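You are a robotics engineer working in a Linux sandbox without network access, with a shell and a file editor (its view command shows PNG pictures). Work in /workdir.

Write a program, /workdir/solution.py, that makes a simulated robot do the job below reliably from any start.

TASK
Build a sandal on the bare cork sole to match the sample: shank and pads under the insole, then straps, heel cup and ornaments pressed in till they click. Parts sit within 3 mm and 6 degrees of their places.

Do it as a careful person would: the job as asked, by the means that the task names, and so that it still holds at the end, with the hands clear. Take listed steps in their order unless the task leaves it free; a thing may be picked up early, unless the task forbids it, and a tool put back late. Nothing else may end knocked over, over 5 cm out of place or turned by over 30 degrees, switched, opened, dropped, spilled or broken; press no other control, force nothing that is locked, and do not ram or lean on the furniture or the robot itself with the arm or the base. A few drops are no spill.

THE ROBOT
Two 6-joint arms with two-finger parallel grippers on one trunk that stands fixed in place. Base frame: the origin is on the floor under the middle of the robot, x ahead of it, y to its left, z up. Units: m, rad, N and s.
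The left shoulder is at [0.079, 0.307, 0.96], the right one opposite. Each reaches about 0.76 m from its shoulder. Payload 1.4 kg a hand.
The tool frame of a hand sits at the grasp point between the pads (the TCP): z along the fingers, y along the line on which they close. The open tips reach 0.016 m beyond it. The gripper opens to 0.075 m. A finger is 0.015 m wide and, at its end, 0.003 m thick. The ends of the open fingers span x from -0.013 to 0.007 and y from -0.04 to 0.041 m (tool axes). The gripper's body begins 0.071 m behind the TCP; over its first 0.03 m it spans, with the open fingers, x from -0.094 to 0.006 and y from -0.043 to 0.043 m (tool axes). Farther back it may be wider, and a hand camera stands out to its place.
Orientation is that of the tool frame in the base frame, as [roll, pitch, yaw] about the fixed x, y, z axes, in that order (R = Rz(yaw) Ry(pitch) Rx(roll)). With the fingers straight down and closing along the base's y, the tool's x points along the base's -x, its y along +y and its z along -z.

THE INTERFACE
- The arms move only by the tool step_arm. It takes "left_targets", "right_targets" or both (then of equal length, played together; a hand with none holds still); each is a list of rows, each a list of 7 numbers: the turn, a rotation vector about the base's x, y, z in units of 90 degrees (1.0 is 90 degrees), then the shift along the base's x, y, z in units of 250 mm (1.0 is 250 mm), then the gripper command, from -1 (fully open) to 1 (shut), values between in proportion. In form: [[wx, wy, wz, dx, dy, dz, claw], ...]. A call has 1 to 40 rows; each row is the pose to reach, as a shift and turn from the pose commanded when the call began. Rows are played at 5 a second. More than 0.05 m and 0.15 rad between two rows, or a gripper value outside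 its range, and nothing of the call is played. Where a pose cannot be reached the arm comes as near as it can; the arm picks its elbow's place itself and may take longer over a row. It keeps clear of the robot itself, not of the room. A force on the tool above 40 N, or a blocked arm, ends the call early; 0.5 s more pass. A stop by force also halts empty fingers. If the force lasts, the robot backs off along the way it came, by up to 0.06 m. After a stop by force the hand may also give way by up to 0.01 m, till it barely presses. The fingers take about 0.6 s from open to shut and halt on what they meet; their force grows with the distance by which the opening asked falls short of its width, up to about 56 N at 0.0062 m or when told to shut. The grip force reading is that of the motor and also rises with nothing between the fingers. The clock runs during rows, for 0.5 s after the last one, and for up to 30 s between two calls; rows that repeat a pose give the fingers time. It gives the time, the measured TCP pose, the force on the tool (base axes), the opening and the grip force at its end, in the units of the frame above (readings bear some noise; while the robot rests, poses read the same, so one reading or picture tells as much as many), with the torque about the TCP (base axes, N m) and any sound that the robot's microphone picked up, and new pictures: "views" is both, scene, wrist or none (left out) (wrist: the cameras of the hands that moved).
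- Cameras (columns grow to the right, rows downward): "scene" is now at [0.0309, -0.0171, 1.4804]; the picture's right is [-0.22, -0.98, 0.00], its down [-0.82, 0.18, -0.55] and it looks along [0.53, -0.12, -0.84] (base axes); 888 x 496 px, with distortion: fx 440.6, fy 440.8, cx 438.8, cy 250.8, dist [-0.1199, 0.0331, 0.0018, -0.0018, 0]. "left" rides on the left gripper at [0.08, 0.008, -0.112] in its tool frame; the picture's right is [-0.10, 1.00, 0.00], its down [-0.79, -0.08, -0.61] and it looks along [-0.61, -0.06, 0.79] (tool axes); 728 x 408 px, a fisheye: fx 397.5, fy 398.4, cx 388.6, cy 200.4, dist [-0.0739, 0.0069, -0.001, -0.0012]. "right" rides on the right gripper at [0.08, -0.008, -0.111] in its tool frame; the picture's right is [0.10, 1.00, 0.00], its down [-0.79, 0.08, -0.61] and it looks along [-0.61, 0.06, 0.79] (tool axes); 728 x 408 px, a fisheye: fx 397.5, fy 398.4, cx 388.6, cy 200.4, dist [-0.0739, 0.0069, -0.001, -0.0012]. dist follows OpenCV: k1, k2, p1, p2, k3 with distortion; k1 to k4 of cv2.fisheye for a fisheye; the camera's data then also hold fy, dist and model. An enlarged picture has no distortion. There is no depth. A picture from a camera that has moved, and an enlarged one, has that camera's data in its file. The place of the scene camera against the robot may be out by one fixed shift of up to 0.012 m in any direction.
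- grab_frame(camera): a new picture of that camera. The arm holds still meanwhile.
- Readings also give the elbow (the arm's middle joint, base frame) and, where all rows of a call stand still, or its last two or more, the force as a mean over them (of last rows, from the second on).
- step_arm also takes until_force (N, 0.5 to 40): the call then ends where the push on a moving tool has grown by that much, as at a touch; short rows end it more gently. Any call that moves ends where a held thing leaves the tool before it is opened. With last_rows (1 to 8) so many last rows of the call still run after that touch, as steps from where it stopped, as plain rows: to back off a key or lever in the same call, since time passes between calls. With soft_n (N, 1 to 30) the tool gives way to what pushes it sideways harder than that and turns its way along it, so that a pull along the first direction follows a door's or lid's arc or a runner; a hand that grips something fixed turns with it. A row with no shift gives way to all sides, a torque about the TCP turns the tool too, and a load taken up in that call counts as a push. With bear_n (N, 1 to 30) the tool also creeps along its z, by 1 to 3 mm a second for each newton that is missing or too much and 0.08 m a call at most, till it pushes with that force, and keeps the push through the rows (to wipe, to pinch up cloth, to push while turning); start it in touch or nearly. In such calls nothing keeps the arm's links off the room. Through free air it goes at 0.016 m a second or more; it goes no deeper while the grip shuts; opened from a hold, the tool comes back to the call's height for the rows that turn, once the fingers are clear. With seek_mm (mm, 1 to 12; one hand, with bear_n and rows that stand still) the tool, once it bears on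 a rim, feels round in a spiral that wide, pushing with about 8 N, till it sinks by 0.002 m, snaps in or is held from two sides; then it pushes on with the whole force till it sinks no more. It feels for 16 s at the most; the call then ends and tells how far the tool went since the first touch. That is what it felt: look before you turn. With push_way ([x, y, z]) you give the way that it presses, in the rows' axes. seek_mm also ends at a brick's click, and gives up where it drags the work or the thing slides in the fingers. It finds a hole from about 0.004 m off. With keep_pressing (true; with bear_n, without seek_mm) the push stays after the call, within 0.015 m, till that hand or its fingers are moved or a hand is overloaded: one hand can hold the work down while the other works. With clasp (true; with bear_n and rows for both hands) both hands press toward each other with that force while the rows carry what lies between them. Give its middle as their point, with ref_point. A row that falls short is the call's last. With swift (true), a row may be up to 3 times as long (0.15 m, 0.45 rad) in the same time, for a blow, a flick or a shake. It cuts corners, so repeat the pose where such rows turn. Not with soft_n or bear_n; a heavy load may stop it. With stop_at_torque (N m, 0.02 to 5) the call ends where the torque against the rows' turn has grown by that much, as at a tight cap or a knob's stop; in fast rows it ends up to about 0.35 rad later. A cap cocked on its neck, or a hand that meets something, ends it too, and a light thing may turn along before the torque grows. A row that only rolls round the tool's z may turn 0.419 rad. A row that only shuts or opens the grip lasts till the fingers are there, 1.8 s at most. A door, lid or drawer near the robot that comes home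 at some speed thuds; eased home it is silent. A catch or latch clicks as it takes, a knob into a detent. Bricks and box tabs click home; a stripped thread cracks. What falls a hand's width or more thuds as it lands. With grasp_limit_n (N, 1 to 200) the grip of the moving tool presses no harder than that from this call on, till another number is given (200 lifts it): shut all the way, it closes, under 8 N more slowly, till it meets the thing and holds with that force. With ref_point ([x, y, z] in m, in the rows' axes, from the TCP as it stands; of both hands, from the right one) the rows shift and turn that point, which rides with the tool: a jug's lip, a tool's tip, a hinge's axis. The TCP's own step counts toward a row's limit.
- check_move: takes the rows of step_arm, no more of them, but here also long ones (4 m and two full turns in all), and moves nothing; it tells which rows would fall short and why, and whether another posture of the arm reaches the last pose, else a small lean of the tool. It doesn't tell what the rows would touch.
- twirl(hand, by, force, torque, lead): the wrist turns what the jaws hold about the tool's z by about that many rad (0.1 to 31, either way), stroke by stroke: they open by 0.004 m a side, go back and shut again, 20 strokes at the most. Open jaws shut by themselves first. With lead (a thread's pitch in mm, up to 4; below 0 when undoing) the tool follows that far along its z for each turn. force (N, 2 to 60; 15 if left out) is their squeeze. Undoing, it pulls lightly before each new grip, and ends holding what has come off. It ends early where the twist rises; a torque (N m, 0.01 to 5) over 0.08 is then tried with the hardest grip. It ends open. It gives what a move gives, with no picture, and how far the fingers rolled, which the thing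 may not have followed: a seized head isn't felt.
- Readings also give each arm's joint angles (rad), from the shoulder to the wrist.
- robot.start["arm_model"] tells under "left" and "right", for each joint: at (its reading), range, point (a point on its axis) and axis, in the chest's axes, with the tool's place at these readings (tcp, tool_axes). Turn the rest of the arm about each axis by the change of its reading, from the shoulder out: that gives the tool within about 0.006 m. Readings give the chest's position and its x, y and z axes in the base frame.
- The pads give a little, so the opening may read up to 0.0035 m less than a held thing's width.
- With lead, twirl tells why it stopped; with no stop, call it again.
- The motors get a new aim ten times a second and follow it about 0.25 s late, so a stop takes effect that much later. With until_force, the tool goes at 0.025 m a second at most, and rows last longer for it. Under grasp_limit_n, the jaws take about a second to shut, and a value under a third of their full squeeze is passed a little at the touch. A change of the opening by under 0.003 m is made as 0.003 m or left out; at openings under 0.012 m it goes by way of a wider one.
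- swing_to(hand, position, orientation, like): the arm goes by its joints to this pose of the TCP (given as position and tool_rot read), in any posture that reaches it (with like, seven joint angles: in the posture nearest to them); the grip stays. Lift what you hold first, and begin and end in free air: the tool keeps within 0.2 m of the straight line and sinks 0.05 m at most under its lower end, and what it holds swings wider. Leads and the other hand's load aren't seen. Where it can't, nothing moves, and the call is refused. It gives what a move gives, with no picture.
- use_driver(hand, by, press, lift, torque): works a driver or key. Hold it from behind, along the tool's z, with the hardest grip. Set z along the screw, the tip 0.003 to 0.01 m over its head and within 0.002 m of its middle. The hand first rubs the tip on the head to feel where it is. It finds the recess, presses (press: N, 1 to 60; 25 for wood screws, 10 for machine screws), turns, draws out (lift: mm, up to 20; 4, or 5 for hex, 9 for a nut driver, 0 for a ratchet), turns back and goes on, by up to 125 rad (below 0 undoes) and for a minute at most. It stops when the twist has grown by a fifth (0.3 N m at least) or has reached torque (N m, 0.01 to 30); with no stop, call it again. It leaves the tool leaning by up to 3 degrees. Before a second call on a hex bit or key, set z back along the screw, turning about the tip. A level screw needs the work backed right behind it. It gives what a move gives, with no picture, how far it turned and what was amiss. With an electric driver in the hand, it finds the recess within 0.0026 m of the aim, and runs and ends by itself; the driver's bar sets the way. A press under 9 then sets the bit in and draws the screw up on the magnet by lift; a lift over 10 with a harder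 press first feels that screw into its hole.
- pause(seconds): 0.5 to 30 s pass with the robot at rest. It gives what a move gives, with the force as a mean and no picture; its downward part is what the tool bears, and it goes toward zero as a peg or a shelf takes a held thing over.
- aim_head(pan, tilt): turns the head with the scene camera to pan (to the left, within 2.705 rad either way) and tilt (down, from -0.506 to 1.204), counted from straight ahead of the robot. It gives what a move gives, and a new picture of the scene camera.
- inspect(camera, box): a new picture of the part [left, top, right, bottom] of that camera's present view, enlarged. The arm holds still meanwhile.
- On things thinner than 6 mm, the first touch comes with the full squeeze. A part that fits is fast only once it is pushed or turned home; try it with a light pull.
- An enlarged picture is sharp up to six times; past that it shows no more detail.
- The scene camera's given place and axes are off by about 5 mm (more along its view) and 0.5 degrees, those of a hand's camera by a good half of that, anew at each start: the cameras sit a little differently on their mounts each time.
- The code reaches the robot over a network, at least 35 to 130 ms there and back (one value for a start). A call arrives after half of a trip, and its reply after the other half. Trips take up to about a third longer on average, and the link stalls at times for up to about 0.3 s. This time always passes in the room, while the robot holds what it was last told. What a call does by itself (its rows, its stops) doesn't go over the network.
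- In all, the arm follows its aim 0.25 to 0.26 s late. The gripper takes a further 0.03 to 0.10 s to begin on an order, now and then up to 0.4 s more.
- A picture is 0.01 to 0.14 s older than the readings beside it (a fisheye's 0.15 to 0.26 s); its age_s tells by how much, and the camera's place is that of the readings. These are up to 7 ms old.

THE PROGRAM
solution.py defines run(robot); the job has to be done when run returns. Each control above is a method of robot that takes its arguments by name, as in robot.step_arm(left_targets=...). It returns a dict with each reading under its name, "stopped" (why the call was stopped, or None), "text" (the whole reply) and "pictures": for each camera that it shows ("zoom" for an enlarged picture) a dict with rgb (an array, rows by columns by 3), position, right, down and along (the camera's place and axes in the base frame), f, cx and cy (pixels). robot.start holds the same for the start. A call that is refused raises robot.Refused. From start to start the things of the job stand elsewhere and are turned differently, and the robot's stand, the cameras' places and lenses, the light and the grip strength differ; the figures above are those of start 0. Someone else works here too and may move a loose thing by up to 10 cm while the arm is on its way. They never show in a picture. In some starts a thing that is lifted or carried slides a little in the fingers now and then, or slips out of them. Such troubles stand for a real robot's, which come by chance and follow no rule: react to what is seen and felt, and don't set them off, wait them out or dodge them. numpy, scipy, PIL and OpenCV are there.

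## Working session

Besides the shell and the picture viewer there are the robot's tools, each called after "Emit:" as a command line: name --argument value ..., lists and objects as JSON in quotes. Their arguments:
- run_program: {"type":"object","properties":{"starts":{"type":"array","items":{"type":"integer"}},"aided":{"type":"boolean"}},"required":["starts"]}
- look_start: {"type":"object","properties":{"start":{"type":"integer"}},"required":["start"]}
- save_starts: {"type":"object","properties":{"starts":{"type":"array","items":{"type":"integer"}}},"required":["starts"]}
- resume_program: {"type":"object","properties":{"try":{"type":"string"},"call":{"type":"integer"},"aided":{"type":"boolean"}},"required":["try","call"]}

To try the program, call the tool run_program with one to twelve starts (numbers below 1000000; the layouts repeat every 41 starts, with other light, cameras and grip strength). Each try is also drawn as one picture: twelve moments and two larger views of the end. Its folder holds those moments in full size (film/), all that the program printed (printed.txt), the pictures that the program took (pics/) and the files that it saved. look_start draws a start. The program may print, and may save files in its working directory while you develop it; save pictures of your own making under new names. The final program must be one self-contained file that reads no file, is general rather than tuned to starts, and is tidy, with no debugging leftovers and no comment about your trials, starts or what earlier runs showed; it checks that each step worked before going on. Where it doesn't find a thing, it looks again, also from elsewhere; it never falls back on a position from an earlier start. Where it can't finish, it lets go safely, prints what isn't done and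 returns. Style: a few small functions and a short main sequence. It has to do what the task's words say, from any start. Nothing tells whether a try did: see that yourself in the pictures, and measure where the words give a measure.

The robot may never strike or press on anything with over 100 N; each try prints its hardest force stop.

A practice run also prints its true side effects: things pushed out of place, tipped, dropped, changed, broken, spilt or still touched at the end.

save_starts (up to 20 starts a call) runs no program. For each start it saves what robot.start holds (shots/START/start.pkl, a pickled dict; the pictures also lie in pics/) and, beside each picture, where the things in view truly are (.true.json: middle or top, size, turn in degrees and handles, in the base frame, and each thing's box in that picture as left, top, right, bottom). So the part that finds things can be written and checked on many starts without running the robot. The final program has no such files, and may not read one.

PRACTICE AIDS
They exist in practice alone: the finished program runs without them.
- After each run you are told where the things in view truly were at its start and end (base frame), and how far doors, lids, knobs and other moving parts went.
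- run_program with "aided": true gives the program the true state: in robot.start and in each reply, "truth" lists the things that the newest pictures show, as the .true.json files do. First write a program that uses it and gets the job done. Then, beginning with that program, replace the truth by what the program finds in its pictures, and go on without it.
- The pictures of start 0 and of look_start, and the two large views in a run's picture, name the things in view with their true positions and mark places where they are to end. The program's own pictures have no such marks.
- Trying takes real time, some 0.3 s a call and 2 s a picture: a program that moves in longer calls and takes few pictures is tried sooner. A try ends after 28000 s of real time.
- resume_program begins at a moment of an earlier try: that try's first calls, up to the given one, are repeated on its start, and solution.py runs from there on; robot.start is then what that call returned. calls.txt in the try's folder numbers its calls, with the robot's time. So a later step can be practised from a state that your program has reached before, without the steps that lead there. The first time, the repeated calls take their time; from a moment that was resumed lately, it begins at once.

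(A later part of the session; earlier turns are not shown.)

```bash
cd /workdir && ls && ls src dev runs | head -100 && cat src/10_geom.py
```

```text
__pycache__
build.py
dev
mont.py
pics
runs
shots
sol.py
solution.py
src
start0
v
dev:
__pycache__
an1.py
arm0.py
ba.py
buckle.pkl
cache_top.py
cup.pkl
instep.pkl
kin.py
kin2.py
logrig.py
m_cup.py
m_finger.py
m_orn.py
m_sole.py
m_sole2.py
m_strap.py
show.py
sole.pkl
sole2.pkl
sole3.pkl
stitch.py
t1.py
t2.py
t3.py
t4.py
t5.py
t6.py
tf.py
tg.py
toe.pkl
unwrap.py
wide.pkl
x0.py

runs:
003_start1
004_start1
005_start1
006_start1
007_start1
008_start1
009_start1
010_start1
011_start0
011_start1
011_start2
011_start3
011_start4
011_start5
011_start6
011_start7
011_start8
011_start9
012_start1

src:
10_geom.py
20_models.py
30_vision.py
40_find.py
50_arm.py
60_plan.py
import functools
import itertools

import cv2
import numpy as np
from scipy import ndimage, sparse
from scipy.interpolate import CubicSpline
from scipy.spatial.transform import Rotation

MM = 0.001
UP = np.array([0.0, 0.0, 1.0])


# ---------------------------------------------------------------- geometry

def turn(axis, angle):
    """Rotation matrices about axis 0, 1 or 2."""
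    angle = np.asarray(angle, float)
    i, j = (axis + 1) % 3, (axis + 2) % 3
    R = np.zeros(angle.shape + (3, 3))
    R[..., axis, axis] = 1
    R[..., i, i] = R[..., j, j] = np.cos(angle)
    R[..., j, i] = np.sin(angle)
    R[..., i, j] = -np.sin(angle)
    return R


def pose(R=np.eye(3), p=(0, 0, 0)):
    R, p = np.asarray(R, float), np.asarray(p, float)
    T = np.zeros(np.broadcast_shapes(R.shape[:-2], p.shape[:-1]) + (4, 4))
    T[..., :3, :3], T[..., :3, 3], T[..., 3, 3] = R, p, 1
    return T


def shift(*p):
    return pose(p=np.ravel(p))


def inv(T):
    Rt = T[..., :3, :3].swapaxes(-1, -2)
    return pose(Rt, -(Rt @ T[..., :3, 3:])[..., 0])


def apply(T, points):
    return points @ T[..., :3, :3].swapaxes(-1, -2) + T[..., None, :3, 3]


def unit(v):
    return v / (np.linalg.norm(v, axis=-1, keepdims=True) + 1e-12)


def rotvec(R):
    return Rotation.from_matrix(R[..., :3, :3]).as_rotvec()


def gap(A, B):
    """Shift and turn (6 numbers, in the parent's axes) that take pose B to pose A."""
    return np.r_[A[:3, 3] - B[:3, 3], rotvec(A[:3, :3] @ B[:3, :3].T)]


def nudged(T, d):
    return pose(Rotation.from_rotvec(d[3:]).as_matrix() @ T[:3, :3], T[:3, 3] + d[:3])


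# ---------------------------------------------------------------- solids

TABLE, LEATHER, CORK, PIT, BLACK, BEIGE, WOOD, GOLD, SILVER, STEEL, BLUE, GREEN, FINGER, SHADE, CARD = range(15)
TONES = np.array([
    (0, 0, 0), (-0.26, 0.52, 0.21), (-0.12, 0.29, 0.21), (-0.2, 0.29, 0.2), (-0.47, 0.1, 0.02), (0.04, 0.08, 0.08),
    (-0.15, 0.24, 0.2), (-0.16, 0.28, 0.65), (-0.02, -0.05, -0.1), (-0.08, -0.07, -0.14), (-0.11, -0.84, -0.5),
    (-0.14, -0.58, 0.54), (-0.36, -0.04, -0.13), (-0.41, 0.52, 0.29), (0.11, -0.035, -0.07)], np.float32)


def area_vector(loop):
    return np.cross(loop, np.roll(loop, -1, axis=0)).sum(0) / 2


def loft(rings, material, caps=True):
    """Faces of the solid that runs through these rings of points (mm)."""
    rings = np.asarray(rings, float)
    sides = np.stack([rings[:-1], np.roll(rings[:-1], -1, 1), np.roll(rings[1:], -1, 1), rings[1:]], 2)
    loops = list(sides.reshape(-1, 4, 3)) + [rings[0][::-1], rings[-1]]
    way = 1 if sum(area_vector(loop) @ loop.mean(0) for loop in loops) > 0 else -1
    return [(material, [loop[::way]]) for loop in (loops if caps else loops[:-2])]


def level(outline, z):
    return np.c_[outline, np.full(len(outline), z)]


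def prism(outline, low, high, material, caps=True):
    return loft([level(outline, low), level(outline, high)], material, caps)


def pit(outline, low, high, material):
    """Walls of a hollow."""
    return [(material, [loop[::-1]]) for _, (loop,) in prism(outline, low, high, material, caps=False)]


def flat(outline, z, material, holes=()):
    loop = level(outline, z)
    return [(material, [loop[::1 if area_vector(loop)[2] > 0 else -1]] + [level(h, z) for h in holes])]


def oblong(w, h, x=0, y=0, r=0, steps=4):
    corners = np.array([[1, 1], [-1, 1], [-1, -1], [1, -1]]) * [w / 2 - r, h / 2 - r] + [x, y]
    if not r:
        return corners
    a = (np.arange(4)[:, None] + np.linspace(0, 1, steps + 1)) * np.pi / 2
    return (corners[:, None] + r * np.stack([np.cos(a), np.sin(a)], -1)).reshape(-1, 2)


def circle(r, x=0, y=0, n=24):
    a = np.arange(n) * 2 * np.pi / n
    return np.c_[x + r * np.cos(a), y + r * np.sin(a)]


def lathe(profile, material, n=24, x=0):
    return loft([level(circle(r, x, 0, n), z) for r, z in profile], material)


def curve(points, count):
    """A smooth line through the points."""
    run = np.r_[0, np.cumsum(np.linalg.norm(np.diff(points, axis=0), axis=1))]
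    return CubicSpline(run, points)(np.interp(np.linspace(0, len(run) - 1, count), np.arange(len(run)), run))


def moved(faces, T):
    return [(m, [loop @ T[:3, :3].T + T[:3, 3] / MM for loop in loops]) for m, loops in faces]


def loop_normals(loop):
    return unit(np.roll(loop, -1, 0) - np.roll(loop, 1, 0))[:, ::-1] * [1, -1]


def normals_of(line):
    d = unit(np.gradient(line, axis=0))
    return np.c_[d[:, 1], -d[:, 0]]


class Solid:
    """Flat faces with their colours, and the edges where they meet."""

    def __init__(self, faces):
        self.faces = faces
        self.material = np.array([m for m, _ in faces])
        self.normal = unit(np.array([area_vector(loops[0]) for _, loops in faces]))
        self.anchor = np.array([loops[0].mean(0) for _, loops in faces]) * MM
        loops = [(f, loop) for f, (_, ls) in enumerate(faces) for loop in ls]
        ends = np.concatenate([np.stack([loop, np.roll(loop, -1, 0)], 1) for _, loop in loops])
        owner = np.concatenate([np.full(len(loop), f) for f, loop in loops])
        ids = np.unique(ends.reshape(-1, 3).round(4) + 0.0, axis=0, return_inverse=True)[1].reshape(-1, 2)
        _, self.first, edge = np.unique(np.sort(ids, 1), axis=0, return_index=True, return_inverse=True)
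        self.ends = ends[self.first] * MM
        self.sides = np.stack([owner[self.first]] * 2, 1)
        self.sides[edge.ravel(), 1] = owner
        self.rims = sparse.csr_matrix((np.ones(len(owner), np.float32), (owner, edge.ravel())))
        a, b = self.sides.T
        self.sharp = (a == b) | (self.material[a] != self.material[b]) | ((self.normal[a] * self.normal[b]).sum(1) < 0.8)
        self.points = np.unique(self.ends.reshape(-1, 3), axis=0)
        self.low, self.high = self.points.min(0), self.points.max(0)
        self.middle = (self.low + self.high) / 2
        self.radius = np.linalg.norm(self.points - self.middle, axis=1).max()

    def skin(self):
        """Points on the surface, about a millimetre apart, and their materials."""
        points, materials = [], []
        for (material, loops), n in zip(self.faces, self.normal):
            u = unit(loops[0][1] - loops[0][0])
            axes = np.stack([u, np.cross(n, u)])
            plane = [(loop - loops[0][0]) @ axes.T for loop in loops]
            low, size = plane[0].min(0), np.ptp(plane[0], axis=0) + 1e-6
            cells = np.ceil(size).astype(int)
            mask = cv2.fillPoly(np.zeros(cells[::-1] + 1, np.uint8),
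                                [np.rint((p - low) / size * cells).astype(np.int32) for p in plane], 1)
            points.append((np.argwhere(mask)[:, ::-1] * size / cells + low) @ axes + loops[0][0])
            materials.append(np.full(len(points[-1]), material))
        points = np.concatenate(points)
        keep = np.unique(np.rint(points / 0.9).astype(int) @ [1, 1000, 1000000], return_index=True)[1]
        return points[keep] * MM, np.concatenate(materials)[keep]

    def hit(self, T, rays):
        """Depth and face met by each ray (x, y at depth 1) of a camera in whose frame this lies at T."""
        depth, face = np.full(len(rays), np.inf), np.full(len(rays), -1)
        ends = apply(T, self.ends)
        if ends[..., 2].max() < 0.02:
            return depth, face
        ends = (ends[..., :2] / np.maximum(ends[..., 2:], 0.005)).astype(np.float32)
        near = np.flatnonzero(((rays >= ends.min((0, 1))) & (rays <= ends.max((0, 1)))).all(1))
        (x0, y0), (x1, y1) = ends.transpose(1, 2, 0)[..., None]
        x, y = rays[near].T.astype(np.float32)
        crossed = ((y0 > y) != (y1 > y)) & (((x1 - x0) * (y - y0) > (y1 - y0) * (x - x0)) == (y1 > y0))
        normal = self.normal @ T[:3, :3].T
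        offset = (normal * apply(T, self.anchor)).sum(1)
        front = np.flatnonzero(offset < 0)
        f, r = np.nonzero((self.rims[front] @ crossed.astype(np.float32)).astype(np.int8) & 1)
        f, r = front[f], near[r]
        z = np.abs(offset[f] / ((normal[f, :2] * rays[r]).sum(1) + normal[f, 2] + 1e-12))
        order = np.argsort(-z)
        depth[r[order]], face[r[order]] = z[order], f[order]
        return depth, face
```

```bash
cd /workdir && cat src/20_models.py src/30_vision.py
```

```text
# ---------------------------------------------------------------- the things, measured in mm

TOP, FLOOR, TAB, PIN = 34.0, 31.1, 9.5, 5.2
OUTLINE = curve(np.array([
    (-0.7, -127.8), (-17.9, -122.3), (-26.6, -115.2), (-33.3, -104.1), (-37.2, -87.1), (-39.5, -59.7),
    (-41.7, -30.8), (-45.9, -1.4), (-48.9, 26.0), (-48.6, 48.6), (-44.4, 71.7), (-37.4, 91.2), (-27.2, 107.4),
    (-15.2, 119.1), (-3.3, 125.3), (8.7, 127.0), (18.4, 125.1), (28.0, 118.5), (37.1, 106.7), (44.6, 89.0),
    (48.3, 68.9), (49.0, 44.9), (45.8, 20.4), (40.3, -9.2), (37.3, -34.7), (37.0, -63.7), (35.6, -88.6),
    (31.9, -104.3), (25.2, -115.3), (16.5, -122.4), (-0.7, -127.8)]), 91)[:-1]
SLOTS = {"heel cup": (-0.78, -82.0, 32.23, 10), "instep strap": (-2.0, -22.5, 34.94, 20),
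         "wide strap": (-1.6, 29.7, 41.95, 28), "toe strap": (2.39, 73.8, 39.95, 12)}
POCKETS = {"shank": (oblong(14, 90), -1.62, -17.57, 6), "heel pad": (circle(18, n=16), -0.61, -90.86, 9),
           "forefoot pad": (oblong(52, 30, r=12), 0.38, 53.74, 9)}
ARCHES = {
    "toe strap": [(40.0, 9.5), (38.9, 16.3), (35.6, 22.1), (29.9, 27.0), (21.6, 30.7), (11.6, 33.1), (0, 34.0)],
    "wide strap": [(42.0, 9.5), (40.8, 23.1), (37.6, 33.5), (32.2, 41.7), (24.2, 47.5), (13.7, 50.6), (0, 51.8)],
    "instep strap": [(35.0, 9.5), (34.3, 29.3), (32.0, 46.4), (28.1, 59.8), (25.6, 64.7), (22.5, 68.6),
                     (18.7, 71.2), (14.2, 72.9), (0, 74.0)]}
CUP_WALL = [(32.6, 45.2, 28.9), (31.7, 36.9, 37.2), (30.4, 27.9, 43.8), (27.9, 19.6, 48.8), (23.7, 12.3, 52.4),
            (17.2, 5.9, 55.2), (9.1, 1.9, 56.8), (0, 0.1, 57.3)]


def mirrored(half):
    half = np.array(half, float)
    other = half[-2::-1].copy()
    other[:, 0] *= -1
    return np.r_[half, other]


def inset(by, from_slots):
    """The sole's outline drawn in by so much, with a notch where a slot comes near."""
    line = OUTLINE + by * loop_normals(OUTLINE)
    for x, y, half, width in SLOTS.values():
        ends = y + np.array([-1, 1]) * (width / 2 + 3 + from_slots)
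        for side, end in itertools.product((-1, 1), ends):
            after = np.roll(line, -1, 0)
            i = np.flatnonzero(((line[:, 1] > end) != (after[:, 1] > end)) & (line[:, 0] * side > 0))[0]
            cuts = [line[i] + (after[i] - line[i]) * (end + d - line[i, 1]) / (after[i, 1] - line[i, 1])
                    for d in (0.01 * side, -0.01 * side)]
            if abs(cuts[0][0] - x) > half - 2 - from_slots:
                line = np.insert(line, i + 1, cuts, axis=0)
        beside = (line[:, 1] > ends[0]) & (line[:, 1] < ends[1])
        line[beside, 0] = x + np.clip(line[beside, 0] - x, 2 + from_slots - half, half - 2 - from_slots)
    return line


def sole_faces():
    slots = [oblong(10.8, 3.8, -0.75, -122.4)]
    slots += [oblong(3.8, width + 0.8, x + side * half, y) for x, y, half, width in SLOTS.values() for side in (-1, 1)]
    pockets = [(shape * (1 + 1.15 / np.ptp(shape, axis=0)) + [x, y], FLOOR - depth)
               for shape, x, y, depth in POCKETS.values()]
    recess = inset(8.6, 0)
    faces = prism(OUTLINE, 0, 5.1, BLACK, False) + prism(OUTLINE, 5.1, 31, CORK, False)
    faces += prism(OUTLINE, 31, TOP, LEATHER, False) + flat(OUTLINE, TOP, LEATHER, [recess] + slots)
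    faces += pit(recess, FLOOR, TOP, SHADE) + flat(recess, FLOOR, CORK, [shape for shape, _ in pockets])
    for slot in slots:
        faces += pit(slot, 24, TOP, SHADE) + flat(slot, 24, SHADE)
    for shape, low in pockets:
        faces += pit(shape, low, FLOOR, PIT) + flat(shape, low, PIT)
    return faces


def tab_faces(width, x, y=0.0, angle=0.0):
    rings = [level(oblong(1.2, width - 2.8), 0), level(oblong(3, width), 2), level(oblong(3, width), TAB - 0.001)]
    return moved(loft(rings, LEATHER), pose(turn(2, angle), [x * MM, y * MM, 0]))


def arch_of(name):
    line = curve(mirrored(ARCHES[name]), 2 * len(mirrored(ARCHES[name])) - 1)
    normals = normals_of(line)
    normals[[0, -1]] = (1, 0), (-1, 0)
    return line, normals


def strap_faces(name):
    width, (line, normals) = SLOTS[name][3], arch_of(name)
    rings = [[(x + i * nx * 1.48, j * (width / 2 + 2.95), z + i * nz * 1.48) for i, j in oblong(2, 2)]
             for (x, z), (nx, nz) in zip(line, normals)]
    return loft(rings, LEATHER) + tab_faces(width, line[0, 0]) + tab_faces(width, -line[0, 0])


def cup_faces():
    wall = curve(mirrored(CUP_WALL), 29)
    rings = [[(*(point[:2] + i * normal * 1.35), z) for i, z in ((1, TAB), (-1, TAB), (-1, point[2]), (1, point[2]))]
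             for point, normal in zip(wall, normals_of(wall))]
    return loft(rings, LEATHER) + tab_faces(10, 32.23, 40.4) + tab_faces(10, -32.23, 40.4) + tab_faces(10, 0, 0, np.pi / 2)


def stud_faces(radius, dome, pin, material):
    cap = [(dome * np.cos(a), 11 + 3.1 * np.sin(a)) for a in np.radians([0, 25, 50, 72])]
    return (lathe([(0.6 * pin, 0), (pin, 1.2), (pin, PIN - 0.001)], material, 12)
            + lathe([(radius, PIN), (radius, 10.5)] + cap, material))


def buckle_faces():
    half = mirrored([(25.5, 0), (24.7, 5.2), (20.8, 9.1), (14.2, 11.5), (8.0, 11.7), (0, 10.7)])
    line, a = curve(np.r_[half, -half[1:]], 41)[:-1], np.arange(12) * np.pi / 6
    plan = line[:, None] + 2.6 * np.cos(a)[:, None] * loop_normals(line)[:, None]
    rings = np.dstack([plan, 6 + 2.05 * np.sin(a) - 4 * (plan[..., 0] / 25) ** 2])
    faces = loft(np.r_[rings, rings[:1]], GOLD, False) + prism(oblong(22, 11.5), PIN, 7.8, GOLD)
    faces += prism(oblong(8.7, 18), PIN + 0.1, 7.5, GOLD) + prism(oblong(20, 9.5), 7.81, 8.4, STEEL)
    return faces + sum((lathe([(0.3, 0.2), (1.4, 1.6), (1, 2.3), (1, PIN - 0.01)], STEEL, 12, x) for x in (-7, 7)), [])


def stand_faces():
    posts = prism(circle(6, 0, 7, 12), 6.01, 18, WOOD) + prism(circle(5, 0, 45, 12), 6.01, 18, WOOD)
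    return prism(oblong(50, 150), 0, 6, WOOD) + prism(oblong(18, 64, 0, -38), 6.01, 18, WOOD) + posts


def sign_faces():
    card = np.array([(-19.5, -45, 2), (-1.1, -45, 48), (-1.1, 45, 48), (-19.5, 45, 2)])
    return loft([[(-20, y, 0), (20, y, 0), (0, y, 50)] for y in (-48, 48)], WOOD) + [(CARD, [card])]


def seat(x, y, z):
    return shift(x * MM, y * MM, z * MM)


def on_strap(name):
    return SEATS[name] @ seat(0, 0, ARCHES[name][-1][1] + 1.5 - PIN)


SEATS = {name: seat(x, y, FLOOR - depth) for name, (_, x, y, depth) in POCKETS.items()}
SEATS["insole"] = seat(0, 0, FLOOR)
SEATS.update({name: seat(*SLOTS[name][:2], TOP - TAB) for name in ARCHES})
SEATS["heel cup"] = seat(-0.77, -122.4, TOP - TAB)
CARRIERS = {"small stud": "toe strap", "buckle": "wide strap", "large stud": "instep strap"}
SEATS.update({name: on_strap(strap) for name, strap in CARRIERS.items()})

FACES = {name: prism(shape, 0, depth, material)
         for (name, (shape, _, _, depth)), material in zip(POCKETS.items(), (STEEL, BLUE, GREEN))}
FACES.update({name: strap_faces(name) for name in ARCHES})
FACES.update({
    "sole": sole_faces(), "insole": prism(inset(9.6, 1), 0, 4, BEIGE), "heel cup": cup_faces(),
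    "small stud": stud_faces(7, 5.1, 2.1, GOLD), "large stud": stud_faces(11, 8, 3, SILVER), "buckle": buckle_faces(),
    "stand": stand_faces(), "block": prism(oblong(50, 30), 0, 12, WOOD), "rest": prism(oblong(30, 220), 0, 14, WOOD),
    "sign": sign_faces()})


@functools.lru_cache(maxsize=20)
def sandal(parts):
    """The sole with these parts in their places."""
    shown = [name for name in parts if name not in POCKETS or "insole" not in parts]
    return Solid(FACES["sole"] + [face for name in shown for face in moved(FACES[name], SEATS[name])])


FACES["sample"] = [(m, [loop[::-1] * [-1, 1, 1] for loop in loops]) for m, loops in sandal(tuple(SEATS)).faces]
SOLIDS = {name: Solid(faces) for name, faces in FACES.items()}

FINGER_RINGS = [(16, 4.2, -3.8, 0.1, 1.8), (15.5, 6, -5.4, 0.1, 2.7), (2, 6, -17.7, 0.1, 5.2), (-11.4, 6.1, -29.9, 0.9, 7.6),
                (-24.3, 6.2, -41, 1.6, 12.9), (-47.6, 6.3, -63, 3, 22.6), (-62, 6.4, -90, 3.6, 25)]


@functools.lru_cache(maxsize=40)
def fingers(opening):
    """Both fingers in the tool frame, at this opening in mm."""
    return Solid(sum((loft([[(x, side * (opening / 2 + y), z)
                             for x, y in ((front, inner), (front, outer), (back, min(outer, inner + 3)), (back, inner))]
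                            for z, front, back, inner, outer in FINGER_RINGS], FINGER) for side in (-1, 1)), []))


# ---------------------------------------------------------------- seeing

def tone(rgb):
    """Brightness, redness and yellowness, such that light and colour cast only add to them."""
    r, g, b = np.moveaxis(np.log(np.asarray(rgb, np.float32) + 6), -1, 0)
    return np.stack([0.35 * (r + g + b) / 3, 1.3 * (r - g), 0.9 * (g - b)], -1).astype(np.float32)


def sample(image, pixels):
    x, y = np.moveaxis(pixels.astype(np.float32), -1, 0)
    return cv2.remap(image, x, y, cv2.INTER_LINEAR, borderMode=cv2.BORDER_REPLICATE)


class Picture:
    """A picture without distortion and its camera's pose in some frame."""

    def __init__(self, shot, T=None):
        self.T = pose(np.c_[shot["right"], shot["down"], shot["along"]], shot["position"]) if T is None else T
        self.f, self.centre = shot["f"], np.array([shot["cx"], shot["cy"]]) - 0.5
        self.rgb = np.asarray(shot["rgb"])
        self.size = np.array(self.rgb.shape[1::-1])
        self.blurs = {}

    def tones(self, blur):
        if blur not in self.blurs:
            self.blurs[blur] = tone(cv2.GaussianBlur(self.rgb.astype(np.float32), (0, 0), blur))
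        return self.blurs[blur]

    def pixels(self, points):
        local = (points - self.T[:3, 3]) @ self.T[:3, :3]
        return local[..., :2] / np.maximum(local[..., 2:], 1e-3) * self.f + self.centre

    def read(self, pixels, blur):
        return sample(self.tones(blur), pixels)


class Outline:
    """Points on the visible edges of a solid, with the change of tone to be expected across each."""

    def __init__(self, picture, solid, T, others=(), count=400, margin=3):
        view = inv(picture.T)
        local = view @ T
        front = ((inv(local)[:3, 3] - solid.anchor) * solid.normal).sum(1) > 0
        a, b = front[solid.sides.T]
        edges = np.flatnonzero((a != b) | (a & solid.sharp))
        ends = picture.pixels(apply(T, solid.ends[edges]))
        along = ends[:, 1] - ends[:, 0]
        run = np.r_[0, np.cumsum(np.minimum(np.linalg.norm(along, axis=1), 1000))]
        at = np.arange(0.5, count) / count * run[-1]
        k = np.searchsorted(run, at) - 1
        edge, part = edges[k], (at - run[k]) / (run[k + 1] - run[k])
        points = solid.ends[edge, 0] + part[:, None] * (solid.ends[edge, 1] - solid.ends[edge, 0])
        depth, pixels = apply(local, points)[:, 2], picture.pixels(apply(T, points))
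        normal = unit(along[k])[:, ::-1] * [1, -1]
        rays = (np.r_[pixels - 0.05 * normal, pixels + 0.05 * normal] - picture.centre) / picture.f
        z, face = solid.hit(local, rays)
        own = face >= 0
        material = np.where(own, solid.material[face], TABLE)
        for other, place in others:
            z2, face2 = other.hit(view @ place, rays)
            nearer = z2 < z
            z[nearer], material[nearer], own[nearer] = z2[nearer], other.material[face2[nearer]], False
        z, own, material, face = (v.reshape(2, -1) for v in (z, own, material, face))
        on = own & (np.abs(z - depth) < 0.6 * MM)
        smooth = on.all(0) & (material[0] == material[1]) & (solid.normal[face].prod(0).sum(1) > 0.8)
        inside = ((pixels > margin) & (pixels < picture.size - margin)).all(1)
        keep = on.any(0) & (z.min(0) > depth - 0.6 * MM) & ~smooth & inside & (depth > 0.02)
        self.edge, self.part, self.points, self.normal = edge[keep], part[keep], points[keep], normal[keep]
        self.pixels, self.material, self.on = pixels[keep], material[:, keep], on[:, keep]
        self.change = TONES[self.material[1]] - TONES[self.material[0]]
        self.plain = np.linalg.norm(self.change, axis=1) < 0.05
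        self.change[self.plain] = [0.1, 0, 0]
        self.spacing = run[-1] / count

    def strength(self, step):
        """How well steps of tone, one set for each point, agree with those expected: 0 to 1."""
        shape = (-1,) + (1,) * (step.ndim - 2)
        size = np.linalg.norm(self.change, axis=1).reshape(shape)
        seen = np.einsum("n...k,nk->n...", step, unit(self.change).astype(np.float32))
        seen = np.where(self.plain.reshape(shape), np.abs(step[..., 0]), seen)
        return np.maximum(seen, 0) / (np.abs(seen) + 0.25 * size + 0.03)

    def measure(self, picture, reach):
        """Offset of the best edge within reach (pixels) along each point's normal, and its strength."""
        blur = 0.8 if reach < 10 else 1.5
        stride = max(0.5, reach / 16)
        s = np.arange(-reach, reach + 0.01, stride)
        line = self.pixels[:, None] + s[:, None] * self.normal[:, None]
        n, t = self.normal[:, None], self.normal[:, None, ::-1] * [1, -1]
        step = sum(picture.read(line + 1.3 * blur * n + k * t, blur) - picture.read(line - 1.3 * blur * n + k * t, blur)
                   for k in (-1.5, 0, 1.5)) / 3
        power = self.strength(step)
        peak = (power[:, 1:-1] >= power[:, :-2]) & (power[:, 1:-1] > power[:, 2:])
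        best = np.argmax(peak * power[:, 1:-1] * (1 - 0.35 * (s[1:-1] / reach) ** 2), axis=1)
        rows = np.arange(len(best))
        a, b, c = (power[rows, best + i] for i in range(3))
        offset = s[best + 1] + stride * np.clip(0.5 * (a - c) / np.minimum(a - 2 * b + c, -1e-6), -1, 1)
        return offset, b * peak[rows, best]


def slopes(picture, outline, T):
    """Pixels by which each outline point moves along its normal for a nudge of the pose T."""
    world = apply(T, outline.points)
    local = (world - picture.T[:3, 3]) @ picture.T[:3, :3]
    n = outline.normal
    g = np.c_[n, -(n * local[:, :2]).sum(1) / local[:, 2]] * (picture.f / local[:, 2:]) @ picture.T[:3, :3].T
    return np.c_[g, np.cross(world - T[:3, 3], g)]


def slide(picture, outline, reach):
    """The shift in the picture, up to reach pixels, at which the outline fits best, and how well."""
    stride = max(1.5, reach / 20)
    s = np.arange(-reach, reach + 0.01, stride)
    grid = np.stack(np.meshgrid(s, s), -1).reshape(-1, 2)
    blur = round(0.7 * stride * 2) / 2
    at, n = outline.pixels[:, None] + grid, 1.5 * blur * outline.normal[:, None]
    power = outline.strength(picture.read(at + n, blur) - picture.read(at - n, blur))
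    weight = np.where(outline.plain, 0.3, 1.0)
    score = weight @ power / weight.sum() * (1 - 0.1 * (grid ** 2).sum(1) / reach ** 2)
    return grid[score.argmax()], score.max()


class Fit:
    """The pose of a solid that best explains the edges in some pictures, given a guess and its spread."""

    def __init__(self, views, solid, guess, spread, reaches=(16, 8, 4, 3), start=None, count=500):
        self.T = guess if start is None else start
        prior = np.diag(1 / np.square(spread)) if np.ndim(spread) == 1 else spread
        self.quality, self.info, self.seen = 0.0, prior, 0
        for reach in reaches:
            outlines = [(p, Outline(p, solid, self.T, others, count)) for p, others in views]
            outlines = [(p, o) for p, o in outlines if len(o.points)]
            if sum(len(o.points) for _, o in outlines) < 15:
                self.quality = 0.0
                return
            J = np.concatenate([slopes(p, o, self.T) for p, o in outlines])
            offset, power = np.concatenate([o.measure(p, reach) for p, o in outlines], axis=1)
            plain = np.concatenate([o.plain for _, o in outlines])
            density = np.concatenate([np.full(len(o.points), min(1, o.spacing / 12)) for _, o in outlines])
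            trust = np.clip(power / 0.6, 0, 1) ** 2 * np.where(plain, 0.3, 1) * density
            d, pull = np.zeros(6), gap(guess, self.T)
            for scale in reach * np.geomspace(0.6, 0.2, 6):
                w = trust / (1 + ((offset - J @ d) / scale) ** 2) ** 2 / (0.7 * scale) ** 2
                self.info = J.T @ (w[:, None] * J) + prior
                d = np.linalg.solve(self.info, J.T @ (w * offset) + prior @ pull)
            self.T = nudged(self.T, d)
            good = (np.abs(offset - J @ d) < 1.5) & (power > 0.3)
            self.quality, self.seen = np.average(good, weights=np.where(plain, 0.1, 1)), len(good)
```

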